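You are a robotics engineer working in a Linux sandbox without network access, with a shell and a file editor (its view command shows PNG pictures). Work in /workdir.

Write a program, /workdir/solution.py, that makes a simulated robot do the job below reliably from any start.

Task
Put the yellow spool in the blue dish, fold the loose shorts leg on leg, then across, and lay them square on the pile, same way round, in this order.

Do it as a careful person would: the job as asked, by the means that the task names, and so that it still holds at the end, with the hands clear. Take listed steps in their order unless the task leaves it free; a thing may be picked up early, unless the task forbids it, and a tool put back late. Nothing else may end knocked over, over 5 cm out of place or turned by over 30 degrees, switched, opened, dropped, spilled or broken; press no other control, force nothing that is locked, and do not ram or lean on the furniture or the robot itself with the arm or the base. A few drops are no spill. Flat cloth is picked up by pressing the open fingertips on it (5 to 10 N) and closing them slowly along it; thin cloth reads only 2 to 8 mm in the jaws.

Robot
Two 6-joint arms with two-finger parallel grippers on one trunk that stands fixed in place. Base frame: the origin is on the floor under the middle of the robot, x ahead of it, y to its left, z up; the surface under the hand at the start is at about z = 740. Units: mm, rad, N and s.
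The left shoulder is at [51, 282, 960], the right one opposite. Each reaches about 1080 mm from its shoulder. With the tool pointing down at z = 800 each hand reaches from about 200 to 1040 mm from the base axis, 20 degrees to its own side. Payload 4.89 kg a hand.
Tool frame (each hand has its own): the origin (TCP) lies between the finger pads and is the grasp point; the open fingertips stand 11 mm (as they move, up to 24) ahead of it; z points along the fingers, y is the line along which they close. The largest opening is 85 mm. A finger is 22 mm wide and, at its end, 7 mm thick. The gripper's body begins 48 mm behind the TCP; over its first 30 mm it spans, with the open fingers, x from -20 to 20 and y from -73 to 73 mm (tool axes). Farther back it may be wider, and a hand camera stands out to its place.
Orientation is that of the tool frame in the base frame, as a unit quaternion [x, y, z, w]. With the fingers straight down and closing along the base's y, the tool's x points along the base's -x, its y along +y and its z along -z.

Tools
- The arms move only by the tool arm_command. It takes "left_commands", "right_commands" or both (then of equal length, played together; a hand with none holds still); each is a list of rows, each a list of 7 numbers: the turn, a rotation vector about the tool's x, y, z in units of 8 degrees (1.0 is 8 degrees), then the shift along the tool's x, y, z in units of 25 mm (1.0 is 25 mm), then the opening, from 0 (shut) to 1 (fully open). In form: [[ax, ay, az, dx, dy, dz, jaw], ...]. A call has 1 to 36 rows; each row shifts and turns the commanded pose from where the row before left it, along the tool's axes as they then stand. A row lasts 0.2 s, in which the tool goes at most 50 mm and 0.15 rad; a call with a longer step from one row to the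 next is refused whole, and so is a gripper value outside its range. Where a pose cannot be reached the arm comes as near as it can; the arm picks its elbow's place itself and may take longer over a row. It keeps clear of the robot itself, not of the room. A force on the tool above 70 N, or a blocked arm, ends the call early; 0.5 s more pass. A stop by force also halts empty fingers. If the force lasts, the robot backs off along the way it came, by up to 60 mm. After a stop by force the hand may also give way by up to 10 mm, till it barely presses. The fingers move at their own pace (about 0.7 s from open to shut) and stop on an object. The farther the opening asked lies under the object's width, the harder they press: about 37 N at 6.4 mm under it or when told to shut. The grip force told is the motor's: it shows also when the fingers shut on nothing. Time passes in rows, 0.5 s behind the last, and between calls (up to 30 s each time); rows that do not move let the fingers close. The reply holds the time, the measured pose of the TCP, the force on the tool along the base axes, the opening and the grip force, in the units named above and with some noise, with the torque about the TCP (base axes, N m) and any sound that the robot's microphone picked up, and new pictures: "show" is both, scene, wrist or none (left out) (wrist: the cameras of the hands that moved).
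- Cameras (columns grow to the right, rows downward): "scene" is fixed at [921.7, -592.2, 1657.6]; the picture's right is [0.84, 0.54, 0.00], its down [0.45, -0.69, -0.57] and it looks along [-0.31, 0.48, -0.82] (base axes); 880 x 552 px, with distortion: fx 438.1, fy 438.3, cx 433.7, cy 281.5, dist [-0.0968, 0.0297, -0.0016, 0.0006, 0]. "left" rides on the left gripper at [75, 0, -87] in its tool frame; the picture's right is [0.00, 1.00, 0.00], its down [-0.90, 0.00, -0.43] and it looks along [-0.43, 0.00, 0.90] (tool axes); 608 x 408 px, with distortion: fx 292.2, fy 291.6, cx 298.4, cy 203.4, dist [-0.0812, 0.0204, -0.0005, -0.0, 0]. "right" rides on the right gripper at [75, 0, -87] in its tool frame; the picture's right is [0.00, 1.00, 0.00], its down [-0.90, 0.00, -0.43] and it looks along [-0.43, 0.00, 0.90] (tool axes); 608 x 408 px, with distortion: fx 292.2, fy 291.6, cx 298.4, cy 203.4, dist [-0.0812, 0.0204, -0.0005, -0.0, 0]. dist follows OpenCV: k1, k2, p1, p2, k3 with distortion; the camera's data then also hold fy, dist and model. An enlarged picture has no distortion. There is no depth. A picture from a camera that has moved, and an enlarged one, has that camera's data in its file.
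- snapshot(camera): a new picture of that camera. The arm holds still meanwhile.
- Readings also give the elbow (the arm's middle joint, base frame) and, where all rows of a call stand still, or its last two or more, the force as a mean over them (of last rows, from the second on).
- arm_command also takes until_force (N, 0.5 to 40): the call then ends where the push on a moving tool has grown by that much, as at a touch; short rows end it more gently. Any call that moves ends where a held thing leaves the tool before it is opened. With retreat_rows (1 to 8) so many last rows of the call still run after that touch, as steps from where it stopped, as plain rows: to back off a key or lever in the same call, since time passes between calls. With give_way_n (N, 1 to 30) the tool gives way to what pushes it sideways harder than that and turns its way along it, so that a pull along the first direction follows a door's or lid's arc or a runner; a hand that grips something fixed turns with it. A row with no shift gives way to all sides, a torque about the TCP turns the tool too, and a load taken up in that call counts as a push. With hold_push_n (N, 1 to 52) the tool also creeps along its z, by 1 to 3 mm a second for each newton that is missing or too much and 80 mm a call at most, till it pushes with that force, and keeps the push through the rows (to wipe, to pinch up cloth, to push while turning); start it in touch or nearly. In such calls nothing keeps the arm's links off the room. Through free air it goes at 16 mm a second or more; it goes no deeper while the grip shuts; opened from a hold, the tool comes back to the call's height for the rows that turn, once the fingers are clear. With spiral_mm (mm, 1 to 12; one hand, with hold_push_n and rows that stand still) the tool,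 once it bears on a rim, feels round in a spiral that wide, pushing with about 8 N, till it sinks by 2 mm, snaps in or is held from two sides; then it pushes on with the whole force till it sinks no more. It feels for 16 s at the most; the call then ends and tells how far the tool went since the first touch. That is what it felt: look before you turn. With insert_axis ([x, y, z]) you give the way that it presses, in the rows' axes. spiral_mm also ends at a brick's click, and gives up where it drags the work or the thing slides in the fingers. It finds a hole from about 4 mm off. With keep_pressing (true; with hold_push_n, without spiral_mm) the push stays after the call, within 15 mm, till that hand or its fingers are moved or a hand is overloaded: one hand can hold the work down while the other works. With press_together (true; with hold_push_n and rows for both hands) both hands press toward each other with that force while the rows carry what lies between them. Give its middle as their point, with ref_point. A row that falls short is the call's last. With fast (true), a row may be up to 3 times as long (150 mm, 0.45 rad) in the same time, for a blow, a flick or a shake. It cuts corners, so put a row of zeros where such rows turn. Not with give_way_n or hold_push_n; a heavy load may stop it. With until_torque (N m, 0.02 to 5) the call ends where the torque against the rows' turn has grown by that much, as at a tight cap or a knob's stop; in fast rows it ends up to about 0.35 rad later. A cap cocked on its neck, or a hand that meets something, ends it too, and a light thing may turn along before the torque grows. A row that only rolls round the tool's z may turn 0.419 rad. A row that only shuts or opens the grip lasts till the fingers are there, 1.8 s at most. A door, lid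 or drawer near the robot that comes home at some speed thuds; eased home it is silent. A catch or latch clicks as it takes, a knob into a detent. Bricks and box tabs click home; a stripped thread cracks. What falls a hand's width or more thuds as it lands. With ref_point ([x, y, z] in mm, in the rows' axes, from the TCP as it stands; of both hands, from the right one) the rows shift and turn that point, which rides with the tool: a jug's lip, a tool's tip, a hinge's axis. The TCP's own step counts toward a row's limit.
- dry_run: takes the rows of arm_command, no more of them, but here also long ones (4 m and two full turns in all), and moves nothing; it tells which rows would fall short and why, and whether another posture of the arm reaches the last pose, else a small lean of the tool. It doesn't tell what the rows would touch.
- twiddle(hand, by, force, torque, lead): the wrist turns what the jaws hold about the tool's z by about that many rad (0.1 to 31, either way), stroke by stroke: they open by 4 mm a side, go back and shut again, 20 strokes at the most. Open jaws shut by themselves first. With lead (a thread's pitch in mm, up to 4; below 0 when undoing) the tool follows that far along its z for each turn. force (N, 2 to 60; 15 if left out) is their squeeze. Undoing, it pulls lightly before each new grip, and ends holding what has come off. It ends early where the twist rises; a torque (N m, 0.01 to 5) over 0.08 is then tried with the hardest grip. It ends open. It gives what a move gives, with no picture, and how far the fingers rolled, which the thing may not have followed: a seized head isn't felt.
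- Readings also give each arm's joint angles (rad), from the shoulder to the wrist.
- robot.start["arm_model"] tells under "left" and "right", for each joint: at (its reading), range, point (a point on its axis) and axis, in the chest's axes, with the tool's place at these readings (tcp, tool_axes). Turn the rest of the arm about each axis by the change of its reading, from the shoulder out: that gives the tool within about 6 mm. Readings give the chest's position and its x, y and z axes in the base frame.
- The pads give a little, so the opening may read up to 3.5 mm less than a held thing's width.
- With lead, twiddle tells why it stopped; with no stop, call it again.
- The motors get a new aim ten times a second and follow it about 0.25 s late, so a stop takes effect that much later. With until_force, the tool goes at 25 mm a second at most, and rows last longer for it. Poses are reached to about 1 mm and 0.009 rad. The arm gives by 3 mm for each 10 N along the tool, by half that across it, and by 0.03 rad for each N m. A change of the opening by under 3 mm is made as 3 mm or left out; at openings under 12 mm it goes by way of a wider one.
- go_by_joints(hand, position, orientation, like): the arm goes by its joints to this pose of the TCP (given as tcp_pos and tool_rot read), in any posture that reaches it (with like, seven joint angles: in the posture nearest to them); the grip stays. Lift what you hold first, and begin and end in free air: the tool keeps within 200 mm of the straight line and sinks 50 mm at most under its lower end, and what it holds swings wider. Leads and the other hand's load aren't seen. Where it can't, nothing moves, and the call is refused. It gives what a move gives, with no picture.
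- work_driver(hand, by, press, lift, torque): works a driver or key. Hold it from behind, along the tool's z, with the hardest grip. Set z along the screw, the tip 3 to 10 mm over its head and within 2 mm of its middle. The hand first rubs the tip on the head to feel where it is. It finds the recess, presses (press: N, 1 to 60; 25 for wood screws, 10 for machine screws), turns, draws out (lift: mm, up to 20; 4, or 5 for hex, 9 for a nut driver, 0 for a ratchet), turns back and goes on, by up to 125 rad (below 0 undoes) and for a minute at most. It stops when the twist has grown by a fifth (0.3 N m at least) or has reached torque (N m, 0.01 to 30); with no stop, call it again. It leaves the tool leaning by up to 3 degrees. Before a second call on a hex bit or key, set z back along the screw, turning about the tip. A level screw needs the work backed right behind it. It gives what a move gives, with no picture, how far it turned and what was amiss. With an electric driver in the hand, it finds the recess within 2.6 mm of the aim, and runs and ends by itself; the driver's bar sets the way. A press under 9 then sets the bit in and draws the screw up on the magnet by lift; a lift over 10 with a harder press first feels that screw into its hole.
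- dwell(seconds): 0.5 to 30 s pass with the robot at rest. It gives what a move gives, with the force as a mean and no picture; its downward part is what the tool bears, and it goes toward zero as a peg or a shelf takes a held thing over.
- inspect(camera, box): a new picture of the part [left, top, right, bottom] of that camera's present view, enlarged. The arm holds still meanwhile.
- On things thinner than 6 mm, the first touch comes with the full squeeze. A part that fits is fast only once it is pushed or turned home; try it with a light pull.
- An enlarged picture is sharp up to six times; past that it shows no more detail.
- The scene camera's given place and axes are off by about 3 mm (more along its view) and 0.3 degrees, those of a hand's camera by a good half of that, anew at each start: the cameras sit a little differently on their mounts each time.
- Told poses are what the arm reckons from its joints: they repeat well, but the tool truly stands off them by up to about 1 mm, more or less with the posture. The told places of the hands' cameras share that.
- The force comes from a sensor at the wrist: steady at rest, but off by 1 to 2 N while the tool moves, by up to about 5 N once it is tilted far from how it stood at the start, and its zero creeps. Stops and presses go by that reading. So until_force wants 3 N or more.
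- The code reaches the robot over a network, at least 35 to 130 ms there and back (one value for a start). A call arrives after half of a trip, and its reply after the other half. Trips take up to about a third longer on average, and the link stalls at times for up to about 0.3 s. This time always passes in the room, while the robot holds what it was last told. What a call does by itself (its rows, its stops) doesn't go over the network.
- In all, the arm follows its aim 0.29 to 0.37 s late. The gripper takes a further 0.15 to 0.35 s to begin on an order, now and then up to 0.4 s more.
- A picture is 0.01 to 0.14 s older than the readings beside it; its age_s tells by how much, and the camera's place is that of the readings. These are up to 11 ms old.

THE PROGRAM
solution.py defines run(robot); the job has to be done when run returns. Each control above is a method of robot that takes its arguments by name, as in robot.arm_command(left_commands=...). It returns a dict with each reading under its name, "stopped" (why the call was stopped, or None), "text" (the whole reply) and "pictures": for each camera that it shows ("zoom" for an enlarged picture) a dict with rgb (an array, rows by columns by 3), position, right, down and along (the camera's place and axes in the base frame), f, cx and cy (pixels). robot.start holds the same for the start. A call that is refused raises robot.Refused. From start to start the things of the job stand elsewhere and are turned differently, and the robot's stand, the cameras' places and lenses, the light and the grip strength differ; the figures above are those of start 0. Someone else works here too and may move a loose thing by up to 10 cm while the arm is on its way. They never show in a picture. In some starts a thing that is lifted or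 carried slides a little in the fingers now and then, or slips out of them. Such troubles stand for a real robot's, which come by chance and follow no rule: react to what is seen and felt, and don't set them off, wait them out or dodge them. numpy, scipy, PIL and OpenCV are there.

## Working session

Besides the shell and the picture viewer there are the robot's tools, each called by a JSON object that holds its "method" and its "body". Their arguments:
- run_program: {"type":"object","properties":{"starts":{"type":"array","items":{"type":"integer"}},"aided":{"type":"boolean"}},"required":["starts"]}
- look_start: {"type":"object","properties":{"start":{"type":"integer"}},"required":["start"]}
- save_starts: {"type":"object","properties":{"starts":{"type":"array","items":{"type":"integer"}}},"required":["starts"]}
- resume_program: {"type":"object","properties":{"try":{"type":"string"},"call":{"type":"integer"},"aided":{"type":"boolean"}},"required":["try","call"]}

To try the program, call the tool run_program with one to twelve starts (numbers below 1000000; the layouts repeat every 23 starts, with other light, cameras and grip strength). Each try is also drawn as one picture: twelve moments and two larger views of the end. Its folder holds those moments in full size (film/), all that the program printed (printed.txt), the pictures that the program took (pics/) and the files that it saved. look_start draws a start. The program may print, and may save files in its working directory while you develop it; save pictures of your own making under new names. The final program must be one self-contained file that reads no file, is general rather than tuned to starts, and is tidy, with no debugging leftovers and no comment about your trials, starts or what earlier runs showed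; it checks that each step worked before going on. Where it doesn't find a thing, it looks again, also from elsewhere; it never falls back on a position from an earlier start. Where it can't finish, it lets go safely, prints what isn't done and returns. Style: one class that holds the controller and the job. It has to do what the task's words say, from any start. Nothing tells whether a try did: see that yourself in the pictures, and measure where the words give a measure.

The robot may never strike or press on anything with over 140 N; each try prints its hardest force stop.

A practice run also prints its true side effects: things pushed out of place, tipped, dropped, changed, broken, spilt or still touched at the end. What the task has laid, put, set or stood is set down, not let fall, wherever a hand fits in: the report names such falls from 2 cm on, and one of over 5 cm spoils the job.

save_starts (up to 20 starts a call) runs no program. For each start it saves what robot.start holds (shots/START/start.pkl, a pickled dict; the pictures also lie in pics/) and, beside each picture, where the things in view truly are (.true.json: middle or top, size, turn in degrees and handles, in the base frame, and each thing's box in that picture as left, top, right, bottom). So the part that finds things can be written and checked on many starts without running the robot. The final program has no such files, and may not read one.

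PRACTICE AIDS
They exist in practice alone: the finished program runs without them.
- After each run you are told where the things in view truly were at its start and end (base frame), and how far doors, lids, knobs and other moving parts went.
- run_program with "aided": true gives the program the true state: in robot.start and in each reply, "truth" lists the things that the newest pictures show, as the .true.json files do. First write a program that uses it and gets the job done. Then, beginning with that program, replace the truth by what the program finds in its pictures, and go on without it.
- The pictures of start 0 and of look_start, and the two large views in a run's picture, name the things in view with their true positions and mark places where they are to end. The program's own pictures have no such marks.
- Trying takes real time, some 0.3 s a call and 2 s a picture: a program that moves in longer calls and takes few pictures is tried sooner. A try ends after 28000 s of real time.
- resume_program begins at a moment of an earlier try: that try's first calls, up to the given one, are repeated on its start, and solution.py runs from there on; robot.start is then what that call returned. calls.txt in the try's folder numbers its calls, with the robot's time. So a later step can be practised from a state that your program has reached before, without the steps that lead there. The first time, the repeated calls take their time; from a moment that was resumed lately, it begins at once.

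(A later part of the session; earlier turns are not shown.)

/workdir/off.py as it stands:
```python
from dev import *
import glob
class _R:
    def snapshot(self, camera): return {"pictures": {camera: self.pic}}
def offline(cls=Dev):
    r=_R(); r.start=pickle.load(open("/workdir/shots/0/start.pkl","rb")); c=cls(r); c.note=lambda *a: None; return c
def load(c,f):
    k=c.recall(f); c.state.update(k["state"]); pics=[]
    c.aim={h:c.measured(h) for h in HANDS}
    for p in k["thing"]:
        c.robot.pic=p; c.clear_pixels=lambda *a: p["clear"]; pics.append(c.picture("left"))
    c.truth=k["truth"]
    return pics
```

View /workdir/v/s.jpg

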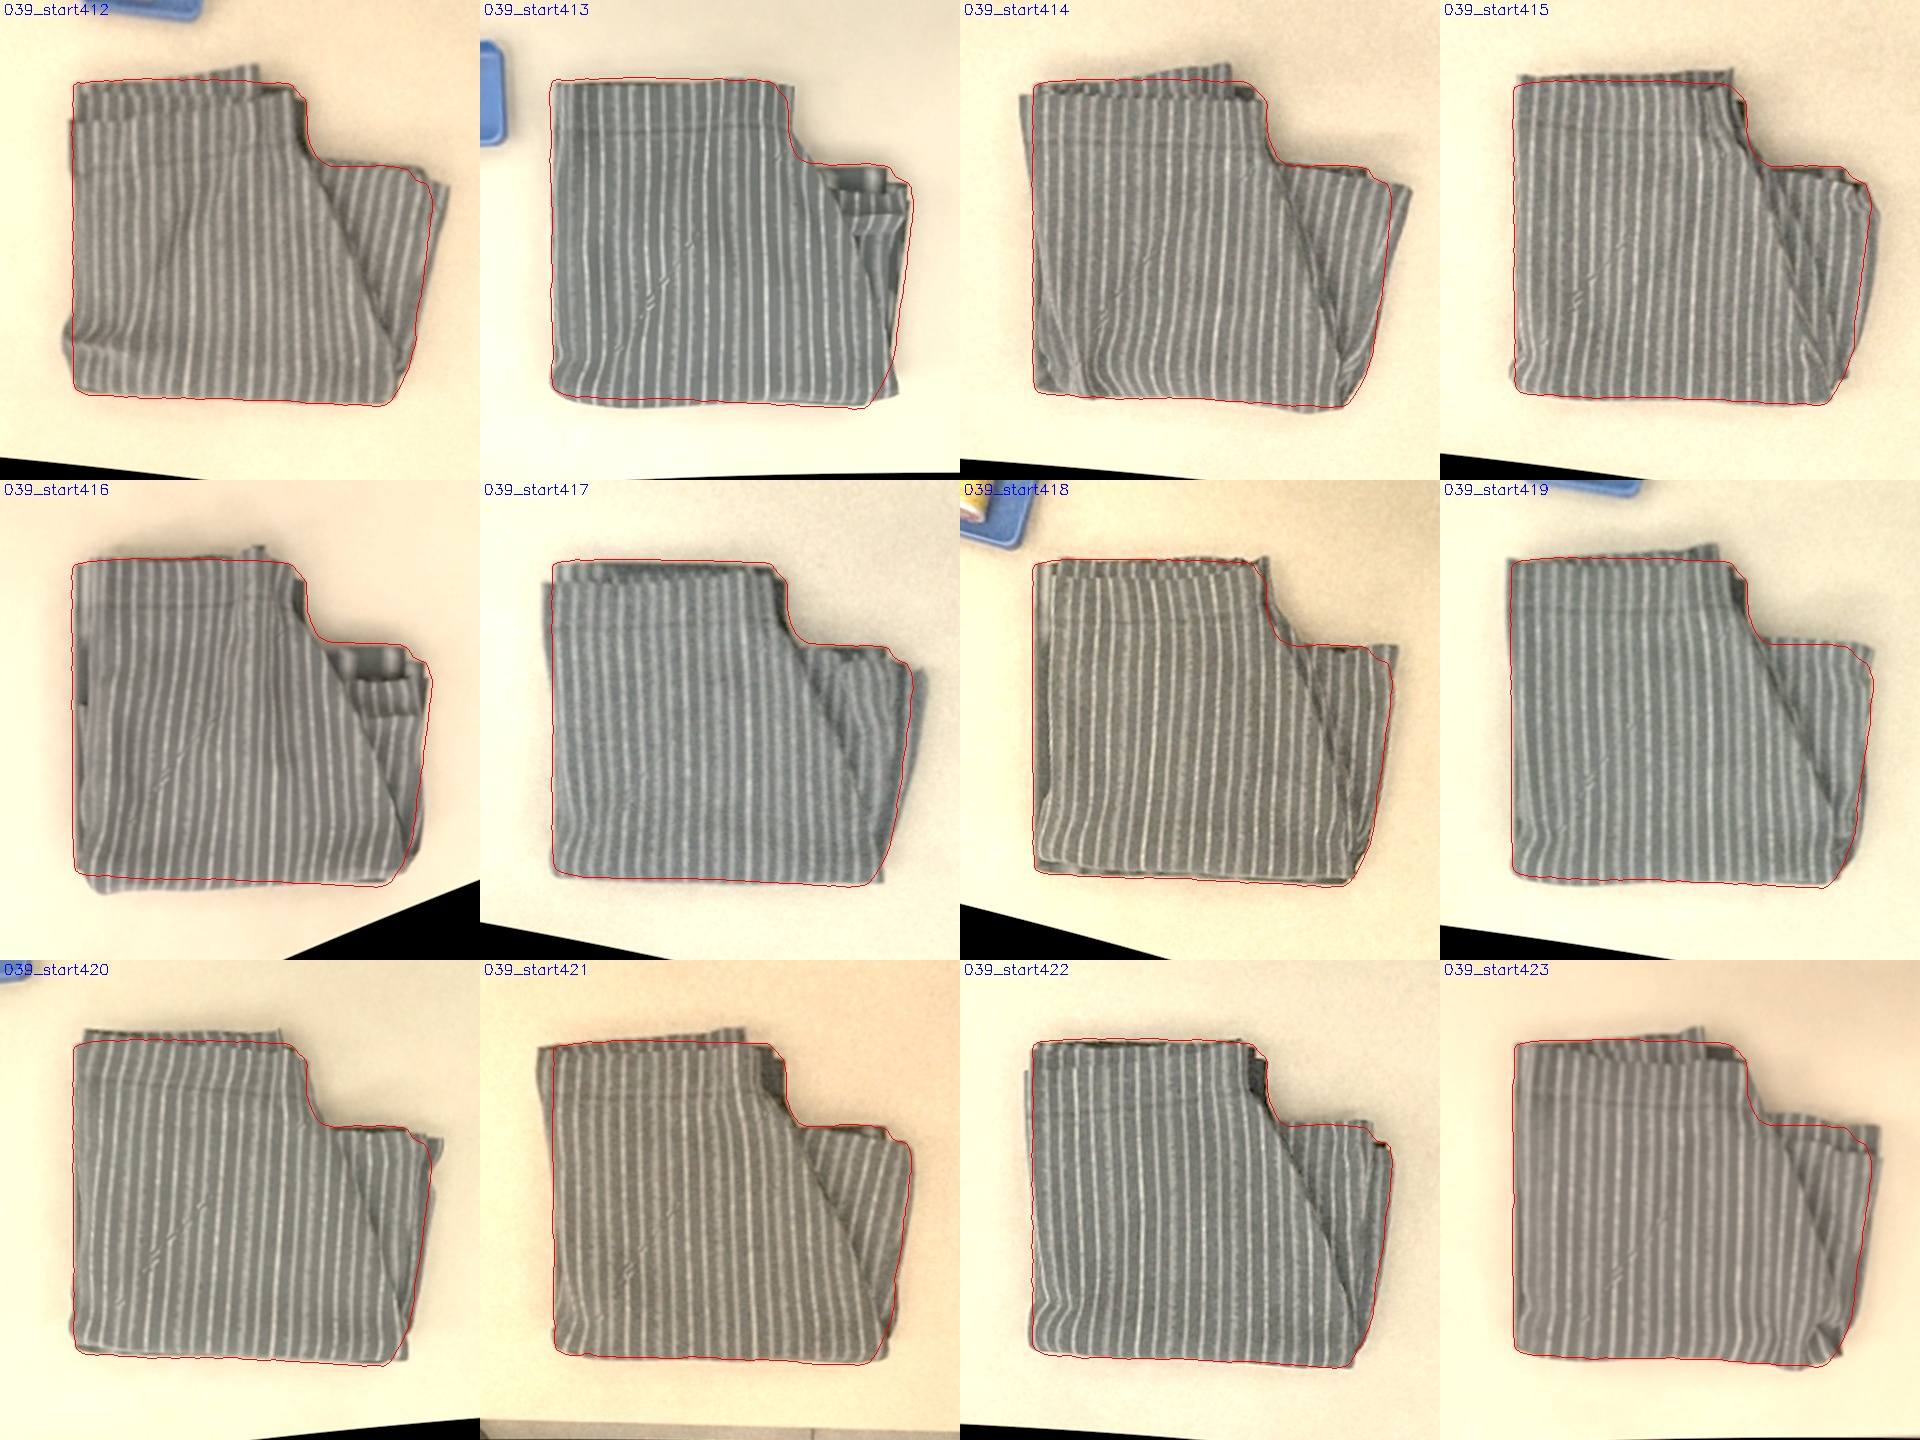

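```bash
cd /workdir && sed -n 222,405p job.py; sed -n 722,800p job.py
```

```text
    return pic["position"] + rays * ((z - pic["position"][2]) / rays[:, 2:])


class Job:
    """The controller and the job. A step that goes wrong raises RuntimeError, and the job looks again."""

    def __init__(self, robot):
        self.robot = robot
        self.state = dict(robot.start)
        self.arms = {h: self.measure_arm(robot.start["arm_model"][h]) for h in HANDS}
        self.aim = {h: self.measured(h) for h in HANDS}
        self.jaw = {h: 0.0 if self.state[h + "_gripper_force"] > 10 else min(1.0, self.gap(h) / FULL_GAP) for h in HANDS}
        self.table = None
        self.wall = math.inf
        self.target = None
        self.dish = None
        self.dish_filled = False
        self.pile = None
        self.pile_view = None
        self.bare_pile = None
        self.room = None
        self.shorts_at = None
        self.shakes = 0
        self.lays = 0
        self.tugs = 0
        self.stage = LOOSE
        self.neat = False

    # ---------------------------------------------------------------- the arms' geometry

    def measure_arm(self, model):
        arm = {name: np.array(value, float) for name, value in model.items()}
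        point, axis = arm["point"], arm["axis"]
        arm["chest"] = np.array(self.state["chest position"], float)
        arm["base"] = point[0] + arm["chest"]
        arm["offset"] = float((point[5] - point[0]) @ axis[1])
        arm["upper"] = np.linalg.norm(np.cross(point[3] - point[1], axis[1]))
        arm["fore"] = np.linalg.norm(np.cross(point[4] - point[3], axis[1]))
        arm["wrist"] = np.linalg.norm(np.cross(point[6] - point[5], axis[6]))
        arm["hand"] = abs(float((arm["tcp"] - point[5]) @ axis[6]))
        return arm

    def joints(self, h):
        """The places of an arm's joints at its present angles."""
        arm = self.arms[h]
        rot, shift, places = np.eye(3), arm["chest"], []
        for point, axis, angle in zip(arm["point"], arm["axis"], np.array(self.state[h + "_joint angles"]) - arm["at"]):
            places.append(rot @ point + shift)
            step = Rotation.from_rotvec(axis * angle).as_matrix()
            rot, shift = rot @ step, shift + rot @ (point - step @ point)
        return places

    def posture(self, h, pos, rot, limit=0.985):
        """Balls that fill the arm's links at this pose, or None where it is out of reach or meets the table, the wall or the filled dish."""
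        arm, z = self.arms[h], rot[:, 2]
        wrist = pos - arm["hand"] * z - arm["base"]
        radius = math.hypot(wrist[0], wrist[1])
        if radius < abs(arm["offset"]) + 45:
            return None
        out = at(direction(heading(wrist) - math.degrees(math.asin(arm["offset"] / radius))), 0)
        link = unit((z @ out) * UP - z[2] * out)
        cuff = wrist - arm["wrist"] * link
        span = math.hypot(cuff @ out, cuff[2])
        if not 0.16 < span / (arm["upper"] + arm["fore"]) < limit or rot[:, 0] @ link > 0.95:
            return None
        rise = math.atan2(cuff[2], cuff @ out) + math.acos((span ** 2 + arm["upper"] ** 2 - arm["fore"] ** 2) / (2 * span * arm["upper"]))
        elbow = arm["upper"] * (math.cos(rise) * out + math.sin(rise) * UP)
        inward, tip, across = at(left_of(out), 0) * arm["offset"], pos - arm["base"], 40 * rot[:, 1]
        ends = np.array([(inward, elbow + inward), (elbow + inward, elbow), (elbow, cuff - inward), (cuff - 1.4 * inward, cuff),
                         (cuff - 55 * link, wrist), (wrist - 55 * z, tip - 90 * z), (tip - 50 * z - across, tip - 50 * z + across),
                         (tip - 50 * z, tip), (tip - 90 * z, tip + rot @ CAMERA_AT)])
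        balls = arm["base"] + (ends[:, :1] + (ends[:, 1:] - ends[:, :1]) * np.linspace(0, 1, 7)[:, None]).reshape(-1, 3)
        free = ((balls[:, 2] - LINK_RADII > TABLE_TOP - 3) | FINGER_LINK) & (balls[:, 0] + LINK_RADII < self.wall)
        if self.dish_filled:
            free &= self.from_dish(balls) > LINK_RADII
        return balls if free.all() else None

    def from_dish(self, points):
        offsets = np.c_[np.abs(local(points[:, :2], *self.dish)), points[:, 2] - TABLE_TOP]
        return np.linalg.norm(np.maximum(offsets - DISH_BOX, 0), axis=1)

    @staticmethod
    def apart(balls, others, room=ARM_ROOM):
        return (np.linalg.norm(balls[:, None] - others, axis=2) - LINK_RADII[:, None] - LINK_RADII).min() > room

    def outward(self, h, p):
        return heading(np.asarray(p)[:2] - self.arms[h]["base"][:2])

    def reach_for(self, h, p, yaw=None, jaw=None):
        """The most upright pose at p with about this yaw, or None."""
        out = self.outward(h, p)
        yaw = out if yaw is None else out + np.clip(wrap(yaw - out), -110, 110)
        for lean in range(0, 85, 4):
            rot = tool(yaw, lean, out)
            if self.posture(h, p, rot, 0.972) is not None:
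                return p, rot, jaw
        return None

    # ---------------------------------------------------------------- moving

    def measured(self, h):
        return np.array(self.state[h + "_tcp_pos"], float), Rotation.from_quat(self.state[h + "_tool_rot"]).as_matrix()

    def pos(self, h):
        return self.aim[h][0].copy()

    def gap(self, h):
        return self.state[h + "_finger_gap"]

    def tracks(self, legs, start=None):
        """Rows of (position, rotation, jaw) for both hands. A leg maps hands to such a triple, in which None keeps
        a part as it is; its "step" is the most mm in a row, and its "rows" the least number of rows."""
        now = {h: (*(start or self.aim)[h][:2], self.jaw[h]) for h in HANDS}
        tracks = {h: [] for h in HANDS}
        for leg in legs:
            goal = {h: tuple(old if new is None else new for old, new in zip(now[h], (*leg.get(h, ()), None, None, None))) for h in HANDS}
            spin = {h: Rotation.from_matrix(now[h][1].T @ goal[h][1]).as_rotvec() for h in HANDS}
            step = leg.get("step", STEP)
            needs = [(dist(goal[h][0], now[h][0]) / step, np.linalg.norm(spin[h]) / (0.145 * max(1, step / STEP))) for h in HANDS]
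            count = max(leg.get("rows", 1), math.ceil(np.max(needs)))
            shares = np.arange(1, count + 1) / count
            for h in HANDS:
                (p, rot, jaw), (q, _, new_jaw) = now[h], goal[h]
                turns = Rotation.from_rotvec(np.outer(shares, spin[h])).as_matrix()
                tracks[h] += [(p + t * (q - p), rot @ step, jaw + t * (new_jaw - jaw)) for t, step in zip(shares, turns)]
            now = goal
        return tracks

    def feasible(self, legs, start=None):
        """Whether the arms reach all along these legs and keep apart."""
        if any(pose is None for leg in legs for pose in leg.values()):
            return False
        tracks = self.tracks(legs, start)
        for row in list(zip(*tracks.values()))[::-1]:
            balls = [self.posture(h, p, rot, 0.994) for h, (p, rot, _) in zip(HANDS, row)]
            if balls[0] is None or balls[1] is None or not self.apart(*balls):
                return False
        return True

    def move(self, *legs, **options):
        """Plays the legs. Returns whether a touch that was asked for ended them."""
        if any(pose is None for leg in legs for pose in leg.values()):
            raise RuntimeError("a place is out of reach")
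        tracks = {h: track for h, track in self.tracks(legs).items() if any(h in leg for leg in legs)}
        if any(leg.get("step", STEP) > STEP for leg in legs):
            options["fast"] = True
        for first in range(0, max(map(len, tracks.values())), 36):
            commands = {}
            for h, track in tracks.items():
                (p, rot), rows = self.aim[h], []
                for q, new_rot, jaw in track[first:first + 36]:
                    spin = np.degrees(Rotation.from_matrix(rot.T @ new_rot).as_rotvec()) / 8
                    rows.append([float(v) for v in (*spin, *rot.T @ (q - p) / 25, np.clip(jaw, 0, 1))])
                    p, rot, self.jaw[h] = q, new_rot, jaw
                commands[h + "_commands"], self.aim[h] = rows, (p, rot)
            try:
                self.state.update(self.robot.arm_command(**commands, **options))
            except self.robot.Refused as refusal:
                raise RuntimeError(f"a move was refused: {refusal}") from refusal
            stopped = self.state["stopped"]
            miss = max(dist(self.measured(h)[0], self.pos(h)) for h in tracks)
            self.log_move(commands, options, miss)  #DEV
            if stopped or miss > 12 or "hold_push_n" in options or "out of reach" in self.state["text"]:
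                self.aim.update({h: self.measured(h) for h in tracks})
            if stopped and "until_force" in options:
                return True
            if stopped or (miss > 30 and "hold_push_n" not in options):
                raise RuntimeError(stopped or "a hand fell short")
        return False

    def rest_pose(self, h):
        return np.array([430.0, SIDE[h] * 520, TABLE_TOP + 400]), tool(0)

    def travel(self, goals):
        """Takes empty hands through free air to these poses, one by way of its rest pose where the arms would meet."""
        rests = {h: self.rest_pose(h) for h in goals}
        ways = [[goals]]
        for h in goals:
            others = {o: pose for o, pose in goals.items() if o != h}
            ways += [[{h: goals[h]}, goals], [{h: rests[h], **others}, goals], [{h: rests[h]}, {h: rests[h], **others}, goals]]
        ways += [[rests, goals]] + [[rests, {h: goals[h]}, goals] for h in goals]
        self.move(*next((legs for legs in ways if self.feasible(legs)), [rests, goals]))

    def raised(self, hands, by):
        """Whether no flap lies on top with its stripes across this heading."""
        grain = (self.stripes(view, cloth) / (direction(angle) @ [1, 1j]) ** 2).real
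        self.note("flaps", area_of(morph(cloth, cv2.MORPH_ERODE, 12) & (grain < -0.1)))  #DEV
        return area_of(morph(cloth, cv2.MORPH_ERODE, 12) & (grain < -0.1)) < 2000

    # ---------------------------------------------------------------- handling cloth

    @staticmethod
    def pose_on_cloth(xy, yaw, lean, toward, rest):
        """The pose whose fingertips stand just over cloth that lies at this height above the table."""
        rot = tool(yaw, lean, toward)
        return at(xy, TABLE_TOP + rest + 6 + 11 * abs(math.sin(math.radians(lean)))) - 20 * rot[:, 2], rot

    def grips(self, h, xy, closing, strict=None, rest=0.0):
        """Poses that put level fingertips on the cloth at xy, as (cost, pose, balls), cheapest first.
        They close along the given heading, or along any other at a cost of strict for each 30 degrees."""
        found, xy = [], np.clip(xy, self.table[0] + 26, self.table[1] - 26)
        for twist, lean in itertools.product(range(0, 360, 30 if strict else 180), (0, 13, -13, 26, -26, 38, -38, -48)):
            yaw = closing - 90 + twist
            p, rot = self.pose_on_cloth(xy, yaw, lean, yaw, rest)
            balls = [self.posture(h, p + rise * UP, rot, 0.982) for rise in (0, 70)]
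            if balls[0] is not None and balls[1] is not None:
                cost = (strict or 0) * abs(wrap(twist, 180)) / 30 + abs(lean) / 16 + abs(wrap(yaw - self.outward(h, xy))) / 100
                found.append((cost, (p, rot), balls))
        return sorted(found, key=lambda grip: grip[0])

    def grip_pairs(self, spots, closing, strict=None):
        """Pairs of grips, one for each hand, that keep the arms apart, as (cost, poses), cheapest first."""
        return self.pairs(*(self.grips(h, spots[h], closing, strict)[:30] for h in HANDS))

    def pairs(self, *choices):
        for left, right in sorted(itertools.product(*choices), key=lambda pair: pair[0][0] + pair[1][0]):
            if all(self.apart(*balls, ARM_ROOM + 4) for balls in zip(left[2], right[2])):
                yield left[0] + right[0], {"left": left[1], "right": right[1]}

    def gather(self, poses, opening, lift):
        """Presses the open fingertips on the cloth, shuts them and lifts a little. Two hands give each other slack as they shut."""
        opening = dict(zip(poses, np.broadcast_to(opening, len(poses))))
        self.travel({h: (p + 70 * UP, rot, opening[h] / FULL_GAP) for h, (p, rot) in poses.items()})
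        self.move({"step": 25, **{h: (p,) for h, (p, _) in poses.items()}})
        slack = dict.fromkeys(poses, 0.0)
        if len(poses) == 2:
            line = unit(self.pos("left") - self.pos("right"))
            slack = {h: -SIDE[h] * line * 0.35 * opening[h] * abs(line @ poses[h][1][:, 1]) for h in poses}
        shut = {h: (self.pos(h) + slack[h] + 0.2 * poses[h][1][:, 0], None, 0.0) for h in poses}
        try:
            self.move({"rows": 2}, {"rows": max(6, int(max(opening.values()) / 10)), **shut}, hold_push_n=PINCH_PUSH)
        except RuntimeError as error:
            print("The pinch was cut short:", error)
        with contextlib.suppress(RuntimeError):
            self.move({"step": 15, **self.raised(poses, lift)})

    def pinch(self, poses, opening=46.0, least=0.0):
        """Picks up cloth. A hand that finds less than the least thickness between its fingers takes a second, wider pinch."""
        self.gather(poses, opening, 30)
        openings = dict(zip(poses, np.broadcast_to(opening, len(poses))))
        for h in [h for h in poses if self.gap(h) < least]:
            self.note("thin pinch", h, self.gap(h))  #DEV
            self.move({h: (None, None, 0.5)})
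            self.gather({h: poses[h]}, min(openings[h] + 20, FULL_GAP), 30)
        self.expect_cloth(poses)

    def holds(self, h):
        return self.jaw[h] == 0 and self.gap(h) > 1.0

    def expect_cloth(self, hands):
        if not all(self.holds(h) for h in hands):
            raise RuntimeError("the shorts are not in the hand")

    @staticmethod
    def withdrawal(poses):
        """The legs that draw hands back along their fingers and up."""
        drawn = {h: poses[h][0] - 35 * poses[h][1][:, 2] for h in HANDS if h in poses}
        return [{"step": step, **{h: (p + rise * UP,) for h, p in drawn.items()}} for step, rise in ((20, 0), (STEP, 45))]

    def release(self, hands, opening=40.0):
        self.move({h: (None, None, opening / FULL_GAP) for h in hands}, *self.withdrawal({h: self.aim[h] for h in hands}))

    def clutter(self, points, room=45.0):
```

```bash
cd /workdir && ls runs/039_start415 | head; grep -n -i -B4 -A3 "force on the tool\|limit" runs/039_start415/calls.txt | cut -c1-260 | head -40; echo; head -c 1500 runs/039_start412/calls.txt
```

```text
calls.txt
film
film.png
pics
printed.txt
solution.py

1 2.4 s arm_command
2 2.5 s snapshot
3 2.6 s snapshot
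4 4.2 s arm_command
5 4.2 s snapshot
6 4.3 s snapshot
7 6.4 s arm_command
8 6.5 s snapshot
9 6.5 s snapshot
10 8.9 s arm_command
11 11.6 s arm_command
12 11.7 s snapshot
13 13.5 s arm_command
14 13.6 s snapshot
15 16.7 s arm_command
16 16.8 s snapshot
17 19.9 s arm_command
18 21.3 s arm_command
19 24.4 s arm_command
20 24.5 s snapshot
21 26.4 s arm_command
22 28.9 s arm_command
23 29.8 s arm_command
24 31.2 s arm_command
25 31.2 s snapshot
26 32.2 s arm_command
27 32.2 s snapshot
28 35.7 s arm_command
29 35.8 s snapshot
30 35.9 s snapshot
31 39.5 s arm_command
32 42.2 s arm_command
33 46.9 s arm_command
34 48.1 s arm_command
35 55.6 s arm_command
36 55.7 s snapshot
37 58.6 s arm_command
38 59.9 s arm_command
39 68.2 s arm_command
40 69.4 s arm_command
41 70.7 s arm_command
42 78.0 s arm_command
43 78.1 s snapshot
44 82.3 s arm_command
45 83.6 s arm_command
46 91.9 s arm_command
47 93.1 s arm_command
48 96.1 s arm_command
49 99.3 s arm_command
50 104.0 s arm_command
51 107.1 s arm_command
52 110.6 s arm_command
53 110.6 s snapshot
54 110.7 s snapshot
55 112.5 s arm_command
56 112.5 s snapshot
57 112.6 s snapshot
58 116.6 s arm_command
59 118.0 s arm_command
60 120.3 s arm_command
61 121.4 s arm_command
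62 124.7 s arm_command
63 127.4 s arm_command
64 132.1 s arm_command
65 135.6 s arm_command
66 138.8 s arm_command
67 138.9 s snapshot
68 139.0 s snapshot
69 140.7 s arm_command
70 140.8 s snapshot
71 140.9 s snapshot
72 144.
```

View /workdir/runs/039_start412/film.png

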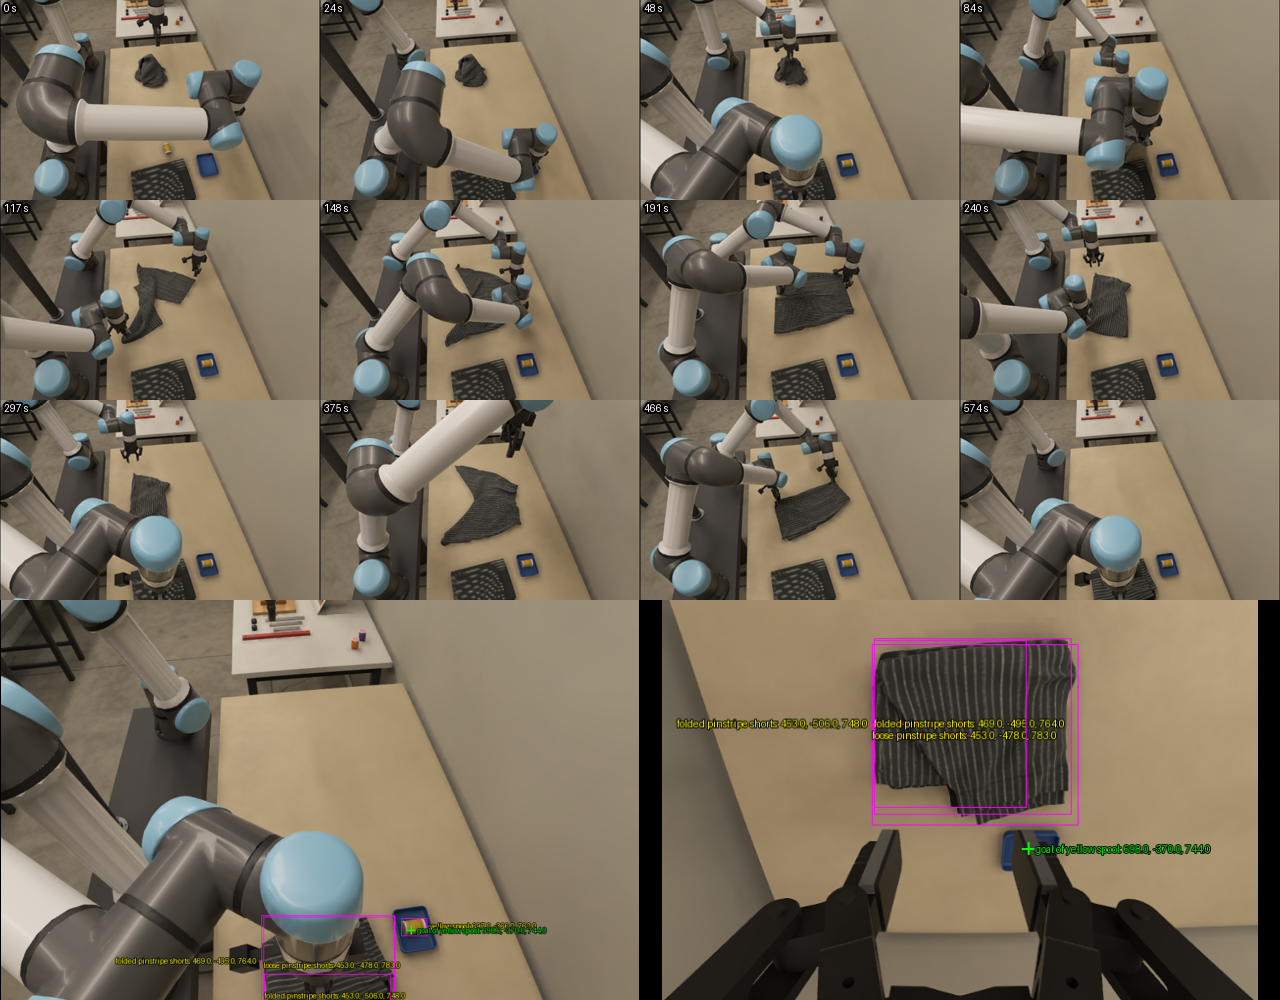

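```bash
cd /workdir && cmp solution.py v/solution_039.py
```

```text
(no output)
```

{"method": "run_program", "body": {"starts": [424,425,426,427,428,429,430,431,432,433,434]}}

```text
start 424: the program ran to its end; ended at 545 s after 216 calls; force stops 0; side effects: none; picture: runs/040_start424/film.png
truly, at the start (base frame, mm): yellow spool middle [592.0, -184.0, 758.0], turned -114.0 degrees; fold dish top [748.0, -570.0, 744.0], turned -90.0 degrees; loose pinstripe shorts middle [543.0, 2.0, 776.0], its own corners (two of the hem, then the upper outer ends) [[492.0, -2.0, 741.0], [533.0, -113.0, 741.0], [642.0, -91.0, 744.0], [618.0, 58.0, 742.0]], the middle of its top edge [585.0, -64.0, 741.0], 17% lying open; blue dish middle [748.0, -570.0, 751.0], turned -90.0 degrees
truly, at the end (base frame, mm): yellow spool middle [748.0, -567.0, 762.0], turned 90.0 degrees; fold dish top [748.0, -570.0, 744.0], turned -90.0 degrees; loose pinstripe shorts middle [461.0, -729.0, 783.0], its own corners (two of the hem, then the upper outer ends) [[560.0, -866.0, 805.0], [550.0, -854.0, 775.0], [608.0, -751.0, 790.0], [616.0, -723.0, 786.0]], the middle of its top edge [581.0, -583.0, 798.0], 29% lying open; folded pinstripe shorts middle [490.0, -747.0, 764.0], turned -77.0 degrees
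Setting down and looking again: stopped in row 5 (left hand): the held thing left the tool; the commanded pose is now the measured one
Setting down and looking again: stopped in row 11 (right hand): the held thing left the tool; the commanded pose is now the measured one
Setting down and looking again: the shorts are not in the hand
On the pile: 1 degrees askew, edges within 11 mm and size within 9 mm of the pile's.
The spool is in the dish, and the shorts lie folded on the pile.

start 425: the program ran to its end; ended at 717 s after 295 calls; force stops 0; side effects: none; picture: runs/040_start425/film.png
truly, at the start (base frame, mm): yellow spool middle [357.0, -120.0, 758.0], turned -51.0 degrees; fold dish top [748.0, -370.0, 744.0], turned -90.0 degrees; loose pinstripe shorts middle [553.0, 280.0, 776.0], its own corners (two of the hem, then the upper outer ends) [[502.0, 290.0, 741.0], [512.0, 172.0, 741.0], [623.0, 164.0, 744.0], [640.0, 314.0, 742.0]], the middle of its top edge [575.0, 205.0, 741.0], 17% lying open; blue dish middle [748.0, -370.0, 751.0], turned -90.0 degrees
truly, at the end (base frame, mm): yellow spool middle [749.0, -371.0, 762.0], turned -90.0 degrees; fold dish top [748.0, -370.0, 744.0], turned -90.0 degrees; loose pinstripe shorts middle [615.0, -624.0, 784.0], its own corners (two of the hem, then the upper outer ends) [[654.0, -786.0, 785.0], [614.0, -791.0, 793.0], [732.0, -716.0, 775.0], [728.0, -665.0, 777.0]], the middle of its top edge [794.0, -555.0, 793.0], 30% lying open; folded pinstripe shorts middle [620.0, -649.0, 764.0], turned -108.0 degrees; folded pinstripe shorts middle [609.0, -644.0, 748.0], turned -111.0 degrees
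On the pile: 0 degrees askew, edges within 10 mm and size within 12 mm of the pile's.
The spool is in the dish, and the shorts lie folded on the pile.

start 426: the program ran to its end; ended at 842 s after 368 calls; force stops 0; side effects: none; picture: runs/040_start426/film.png
truly, at the start (base frame, mm): yellow spool middle [471.0, -182.0, 758.0], turned -17.0 degrees; fold dish top [698.0, -370.0, 744.0], turned -90.0 degrees; loose pinstripe shorts middle [497.0, 289.0, 776.0], its own corners (two of the hem, then the upper outer ends) [[452.0, 314.0, 741.0], [426.0, 197.0, 741.0], [530.0, 158.0, 744.0], [590.0, 296.0, 742.0]], the middle of its top edge [497.0, 211.0, 741.0], 17% lying open; blue dish middle [698.0, -370.0, 751.0], turned -90.0 degrees; folded pinstripe shorts middle [407.0, -524.0, 764.0], turned -91.0 degrees; folded pinstripe shorts middle [388.0, -537.0, 748.0], turned -93.0 degrees
truly, at the end (base frame, mm): yellow spool middle [701.0, -369.0, 762.0], turned 90.0 degrees; fold dish top [698.0, -370.0, 744.0], turned -90.0 degrees; loose pinstripe shorts middle [393.0, -513.0, 784.0], its own corners (two of the hem, then the upper outer ends) [[442.0, -656.0, 808.0], [438.0, -668.0, 774.0], [530.0, -560.0, 805.0], [535.0, -559.0, 789.0]], the middle of its top edge [545.0, -413.0, 790.0], 28% lying open; folded pinstripe shorts middle [407.0, -524.0, 764.0], turned -91.0 degrees; folded pinstripe shorts middle [388.0, -537.0, 748.0], turned -93.0 degrees
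The fold did not come out right; spreading the shorts again.
The fold did not come out right; spreading the shorts again.
On the pile: 1 degrees askew, edges within 8 mm and size within 8 mm of the pile's.
The spool is in the dish, and the shorts lie folded on the pile.

start 427: the program ran to its end; ended at 258 s after 125 calls; force stops 0; side effects: none; picture: runs/040_start427/film.png
truly, at the start (base frame, mm): yellow spool middle [663.0, -93.0, 758.0], turned 70.0 degrees; fold dish top [848.0, -370.0, 744.0], turned -90.0 degrees; loose pinstripe shorts middle [631.0, 281.0, 776.0], its own corners (two of the hem, then the upper outer ends) [[580.0, 280.0, 741.0], [617.0, 167.0, 741.0], [726.0, 185.0, 744.0], [709.0, 334.0, 742.0]], the middle of its top edge [671.0, 214.0, 741.0], 17% lying open; folded pinstripe shorts middle [589.0, -466.0, 764.0], turned -81.0 degrees; folded pinstripe shorts middle [574.0, -476.0, 748.0], turned -83.0 degrees
truly, at the end (base frame, mm): yellow spool middle [847.0, -369.0, 762.0], turned 89.0 degrees; fold dish top [848.0, -370.0, 744.0], turned -90.0 degrees; loose pinstripe shorts middle [572.0, -451.0, 782.0], its own corners (two of the hem, then the upper outer ends) [[637.0, -595.0, 774.0], [681.0, -597.0, 785.0], [731.0, -467.0, 782.0], [711.0, -465.0, 795.0]], the middle of its top edge [685.0, -294.0, 786.0], 30% lying open; folded pinstripe shorts middle [589.0, -466.0, 764.0], turned -81.0 degrees; folded pinstripe shorts middle [574.0, -476.0, 748.0], turned -83.0 degrees
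On the pile: 2 degrees askew, edges within 5 mm and size within 7 mm of the pile's.
The spool is in the dish, and the shorts lie folded on the pile.

start 428: the program ran to its end; ended at 374 s after 158 calls; force stops 0; side effects: none; picture: runs/040_start428/film.png
truly, at the start (base frame, mm): yellow spool middle [507.0, -127.0, 758.0], turned 155.0 degrees; fold dish top [848.0, -370.0, 744.0], turned -90.0 degrees; loose pinstripe shorts middle [613.0, 288.0, 776.0], its own corners (two of the hem, then the upper outer ends) [[563.0, 296.0, 741.0], [577.0, 179.0, 741.0], [688.0, 175.0, 744.0], [699.0, 325.0, 742.0]], the middle of its top edge [639.0, 214.0, 741.0], 17% lying open
truly, at the end (base frame, mm): yellow spool middle [845.0, -371.0, 762.0], turned 90.0 degrees; fold dish top [848.0, -370.0, 744.0], turned -90.0 degrees; loose pinstripe shorts middle [628.0, -607.0, 784.0], its own corners (two of the hem, then the upper outer ends) [[655.0, -776.0, 773.0], [673.0, -761.0, 804.0], [780.0, -663.0, 783.0], [757.0, -683.0, 793.0]], the middle of its top edge [784.0, -504.0, 801.0], 30% lying open; folded pinstripe shorts middle [643.0, -618.0, 764.0], turned -95.0 degrees
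On the pile: 1 degrees askew, edges within 4 mm and size within 1 mm of the pile's.
The spool is in the dish, and the shorts lie folded on the pile.

start 429: the program ran to its end; ended at 294 s after 138 calls; force stops 0; side effects: none; picture: runs/040_start429/film.png
truly, at the start (base frame, mm): yellow spool middle [413.0, -130.0, 758.0], turned -71.0 degrees; fold dish top [698.0, -420.0, 744.0], turned -90.0 degrees; loose pinstripe shorts middle [493.0, 248.0, 776.0], its own corners (two of the hem, then the upper outer ends) [[445.0, 267.0, 741.0], [435.0, 149.0, 741.0], [543.0, 123.0, 744.0], [585.0, 267.0, 742.0]], the middle of its top edge [503.0, 171.0, 741.0], 17% lying open; blue dish middle [698.0, -420.0, 751.0], turned -90.0 degrees
truly, at the end (base frame, mm): yellow spool middle [697.0, -422.0, 762.0], turned -91.0 degrees; fold dish top [698.0, -420.0, 744.0], turned -90.0 degrees; loose pinstripe shorts middle [437.0, -609.0, 783.0], its own corners (two of the hem, then the upper outer ends) [[456.0, -774.0, 774.0], [480.0, -778.0, 787.0], [594.0, -653.0, 773.0], [562.0, -672.0, 775.0]], the middle of its top edge [594.0, -506.0, 801.0], 30% lying open; folded pinstripe shorts middle [450.0, -631.0, 764.0], turned -100.0 degrees; folded pinstripe shorts middle [433.0, -632.0, 748.0], turned -102.0 degrees
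On the pile: 2 degrees askew, edges within 5 mm and size within 5 mm of the pile's.
The spool is in the dish, and the shorts lie folded on the pile.

start 430: the program ran to its end; ended at 544 s after 224 calls; force stops 0; side effects: none; picture: runs/040_start430/film.png
truly, at the start (base frame, mm): yellow spool middle [477.0, -140.0, 758.0], turned 134.0 degrees; fold dish top [848.0, -270.0, 744.0], turned -90.0 degrees; loose pinstripe shorts middle [571.0, 371.0, 776.0], its own corners (two of the hem, then the upper outer ends) [[526.0, 396.0, 741.0], [499.0, 281.0, 741.0], [602.0, 239.0, 744.0], [664.0, 376.0, 742.0]], the middle of its top edge [570.0, 293.0, 741.0], 18% lying open; folded pinstripe shorts middle [585.0, -384.0, 764.0], turned -94.0 degrees; folded pinstripe shorts middle [565.0, -390.0, 748.0], turned -97.0 degrees; blue dish middle [848.0, -270.0, 751.0], turned -90.0 degrees
truly, at the end (base frame, mm): yellow spool middle [848.0, -267.0, 762.0], turned 90.0 degrees; fold dish top [848.0, -270.0, 744.0], turned -90.0 degrees; loose pinstripe shorts middle [570.0, -368.0, 782.0], its own corners (two of the hem, then the upper outer ends) [[601.0, -542.0, 779.0], [620.0, -522.0, 790.0], [703.0, -429.0, 799.0], [717.0, -420.0, 785.0]], the middle of its top edge [731.0, -257.0, 780.0], 29% lying open; folded pinstripe shorts middle [585.0, -384.0, 764.0], turned -94.0 degrees; folded pinstripe shorts middle [565.0, -390.0, 748.0], turned -97.0 degrees
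On the pile: 1 degrees askew, edges within 6 mm and size within 4 mm of the pile's.
The spool is in the dish, and the shorts lie folded on the pile.

start 431: the program ran to its end; ended at 352 s after 143 calls; force stops 0; side effects: none; picture: runs/040_start431/film.png
truly, at the start (base frame, mm): yellow spool middle [706.0, -243.0, 758.0], turned -6.0 degrees; fold dish top [731.0, -117.0, 744.0], turned 172.0 degrees; loose pinstripe shorts middle [653.0, 250.0, 776.0], its own corners (two of the hem, then the upper outer ends) [[602.0, 250.0, 741.0], [634.0, 137.0, 741.0], [745.0, 151.0, 744.0], [732.0, 301.0, 742.0]], the middle of its top edge [690.0, 181.0, 741.0], 17% lying open; blue dish middle [731.0, -117.0, 751.0], turned 172.0 degrees; folded pinstripe shorts middle [788.0, -565.0, 764.0], turned -104.0 degrees; folded pinstripe shorts middle [774.0, -563.0, 748.0], turned -106.0 degrees
truly, at the end (base frame, mm): yellow spool middle [736.0, -125.0, 762.0], turned -2.0 degrees; fold dish top [728.0, -127.0, 744.0], turned 178.0 degrees; loose pinstripe shorts middle [779.0, -539.0, 788.0], its own corners (two of the hem, then the upper outer ends) [[786.0, -715.0, 775.0], [768.0, -636.0, 774.0], [908.0, -617.0, 784.0], [892.0, -592.0, 778.0]], the middle of its top edge [945.0, -450.0, 782.0], 27% lying open
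Setting down and looking again: the shorts are not in the hand
On the pile: 4 degrees askew, edges within 9 mm and size within 13 mm of the pile's.
The spool is in the dish, and the shorts lie folded on the pile.

start 432: the program ran to its end; ended at 295 s after 137 calls; force stops 0; side effects: none; picture: runs/040_start432/film.png
truly, at the start (base frame, mm): yellow spool middle [406.0, -301.0, 758.0], turned 75.0 degrees; fold dish top [698.0, -470.0, 744.0], turned -90.0 degrees; loose pinstripe shorts middle [504.0, 193.0, 776.0], its own corners (two of the hem, then the upper outer ends) [[453.0, 197.0, 741.0], [477.0, 81.0, 741.0], [588.0, 86.0, 744.0], [586.0, 237.0, 742.0]], the middle of its top edge [536.0, 121.0, 741.0], 17% lying open; blue dish middle [698.0, -470.0, 751.0], turned -90.0 degrees; folded pinstripe shorts middle [446.0, -561.0, 764.0], turned -76.0 degrees; folded pinstripe shorts middle [431.0, -569.0, 748.0], turned -78.0 degrees
truly, at the end (base frame, mm): yellow spool middle [697.0, -478.0, 762.0], turned -90.0 degrees; fold dish top [698.0, -470.0, 744.0], turned -90.0 degrees; loose pinstripe shorts middle [426.0, -552.0, 782.0], its own corners (two of the hem, then the upper outer ends) [[521.0, -692.0, 783.0], [508.0, -697.0, 804.0], [585.0, -552.0, 783.0], [579.0, -560.0, 786.0]], the middle of its top edge [531.0, -383.0, 791.0], 30% lying open; folded pinstripe shorts middle [446.0, -561.0, 764.0], turned -76.0 degrees; folded pinstripe shorts middle [431.0, -569.0, 748.0], turned -78.0 degrees
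On the pile: 1 degrees askew, edges within 8 mm and size within 5 mm of the pile's.
The spool is in the dish, and the shorts lie folded on the pile.

start 433: the program ran to its end; ended at 568 s after 225 calls; force stops 2, the hardest at 70 N; side effects: none; picture: runs/040_start433/film.png
truly, at the start (base frame, mm): yellow spool middle [536.0, -200.0, 758.0], turned -66.0 degrees; fold dish top [798.0, -370.0, 744.0], turned -90.0 degrees; loose pinstripe shorts middle [598.0, 287.0, 776.0], its own corners (two of the hem, then the upper outer ends) [[548.0, 296.0, 741.0], [561.0, 178.0, 741.0], [672.0, 173.0, 744.0], [684.0, 323.0, 742.0]], the middle of its top edge [623.0, 213.0, 741.0], 17% lying open; blue dish middle [798.0, -370.0, 751.0], turned -90.0 degrees; folded pinstripe shorts middle [584.0, -604.0, 764.0], turned -95.0 degrees; folded pinstripe shorts middle [564.0, -609.0, 748.0], turned -98.0 degrees
truly, at the end (base frame, mm): yellow spool middle [797.0, -372.0, 762.0], turned -90.0 degrees; fold dish top [798.0, -370.0, 744.0], turned -90.0 degrees; loose pinstripe shorts middle [573.0, -588.0, 782.0], its own corners (two of the hem, then the upper outer ends) [[613.0, -754.0, 797.0], [624.0, -744.0, 783.0], [713.0, -652.0, 802.0], [724.0, -648.0, 779.0]], the middle of its top edge [741.0, -476.0, 784.0], 30% lying open; folded pinstripe shorts middle [584.0, -604.0, 764.0], turned -95.0 degrees; folded pinstripe shorts middle [564.0, -609.0, 748.0], turned -98.0 degrees
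The pinch was cut short: stopped in row 8 (left hand): the force on the tool passed its limit at 70 N (the readings are from after the stop); the commanded pose is now the measured one
The pinch was cut short: stopped in row 8 (left hand): the force on the tool passed its limit at 70 N (the readings are from after the stop); the commanded pose is now the measured one
On the pile: 1 degrees askew, edges within 7 mm and size within 11 mm of the pile's.
The spool is in the dish, and the shorts lie folded on the pile.

start 434: the program ran to its end; ended at 295 s after 136 calls; force stops 0; side effects: none; picture: runs/040_start434/film.png
truly, at the start (base frame, mm): yellow spool middle [567.0, -28.0, 758.0], turned 134.0 degrees; fold dish top [848.0, -270.0, 744.0], turned -90.0 degrees; loose pinstripe shorts middle [572.0, 383.0, 776.0], its own corners (two of the hem, then the upper outer ends) [[529.0, 411.0, 741.0], [494.0, 298.0, 741.0], [594.0, 249.0, 744.0], [666.0, 382.0, 742.0]], the middle of its top edge [565.0, 305.0, 741.0], 18% lying open; folded pinstripe shorts middle [602.0, -415.0, 764.0], turned -106.0 degrees; blue dish middle [848.0, -270.0, 751.0], turned -90.0 degrees; folded pinstripe shorts middle [589.0, -412.0, 748.0], turned -109.0 degrees
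truly, at the end (base frame, mm): yellow spool middle [849.0, -273.0, 762.0], turned -90.0 degrees; fold dish top [848.0, -270.0, 744.0], turned -90.0 degrees; loose pinstripe shorts middle [601.0, -392.0, 783.0], its own corners (two of the hem, then the upper outer ends) [[610.0, -575.0, 781.0], [638.0, -563.0, 782.0], [738.0, -476.0, 779.0], [729.0, -460.0, 793.0]], the middle of its top edge [767.0, -291.0, 790.0], 30% lying open; folded pinstripe shorts middle [602.0, -415.0, 764.0], turned -106.0 degrees; folded pinstripe shorts middle [589.0, -412.0, 748.0], turned -109.0 degrees
On the pile: 2 degrees askew, edges within 9 mm and size within 10 mm of the pile's.
The spool is in the dish, and the shorts lie folded on the pile.
```

```bash
cd /workdir && python3 v/e.py 480 runs/040_start4*
```

```text
040_start424 looks 1 askew 1.0 misfit 10 over(near,right,far,left) [  9. -10. -11.   1.] size diff [-2. -9.] target [ 330. -625.] 12.0
040_start425 looks 1 askew -0.0 misfit 12 over(near,right,far,left) [ -2. -10.  -1.  -1.] size diff [ -3. -11.] target [ 545. -463.] -18.4
040_start426 looks 1 askew -0.9 misfit 18 over(near,right,far,left) [-2.  0. -3. -8.] size diff [-4. -8.] target [ 281. -372.] -0.9
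040_start427 looks 1 askew 2.3 misfit 15 over(near,right,far,left) [ 0. -4. -1. -2.] size diff [-1. -6.] target [ 434. -339.] 8.9
040_start428 looks 1 askew -0.6 misfit 10 over(near,right,far,left) [ 3.  4. -2. -4.] size diff [ 1. -1.] target [ 525. -453.] -5.5
040_start429 looks 1 askew 2.2 misfit 16 over(near,right,far,left) [-1. -1.  3.  5.] size diff [2. 5.] target [ 345. -459.] -9.9
040_start430 looks 1 askew -0.6 misfit 12 over(near,right,far,left) [ 0.  3. -4. -6.] size diff [-4. -2.] target [ 467. -222.] -4.8
040_start431 looks 2 askew 4.0 misfit 34 over(near,right,far,left) [-8. -9. -5.  5.] size diff [-13.  -4.] target [ 695. -388.] -13.9
040_start432 looks 2 askew -1.2 misfit 16 over(near,right,far,left) [-0.  8. -5. -3.] size diff [-6.  4.] target [ 279. -451.] 14.3
040_start433 looks 1 askew -0.8 misfit 10 over(near,right,far,left) [-1. -3.  6. -7.] size diff [  5. -11.] target [ 466. -441.] -5.2
040_start434 looks 1 askew 2.3 misfit 9 over(near,right,far,left) [-1.  2.  2.  9.] size diff [ 1. 10.] target [ 520. -233.] -16.4
```

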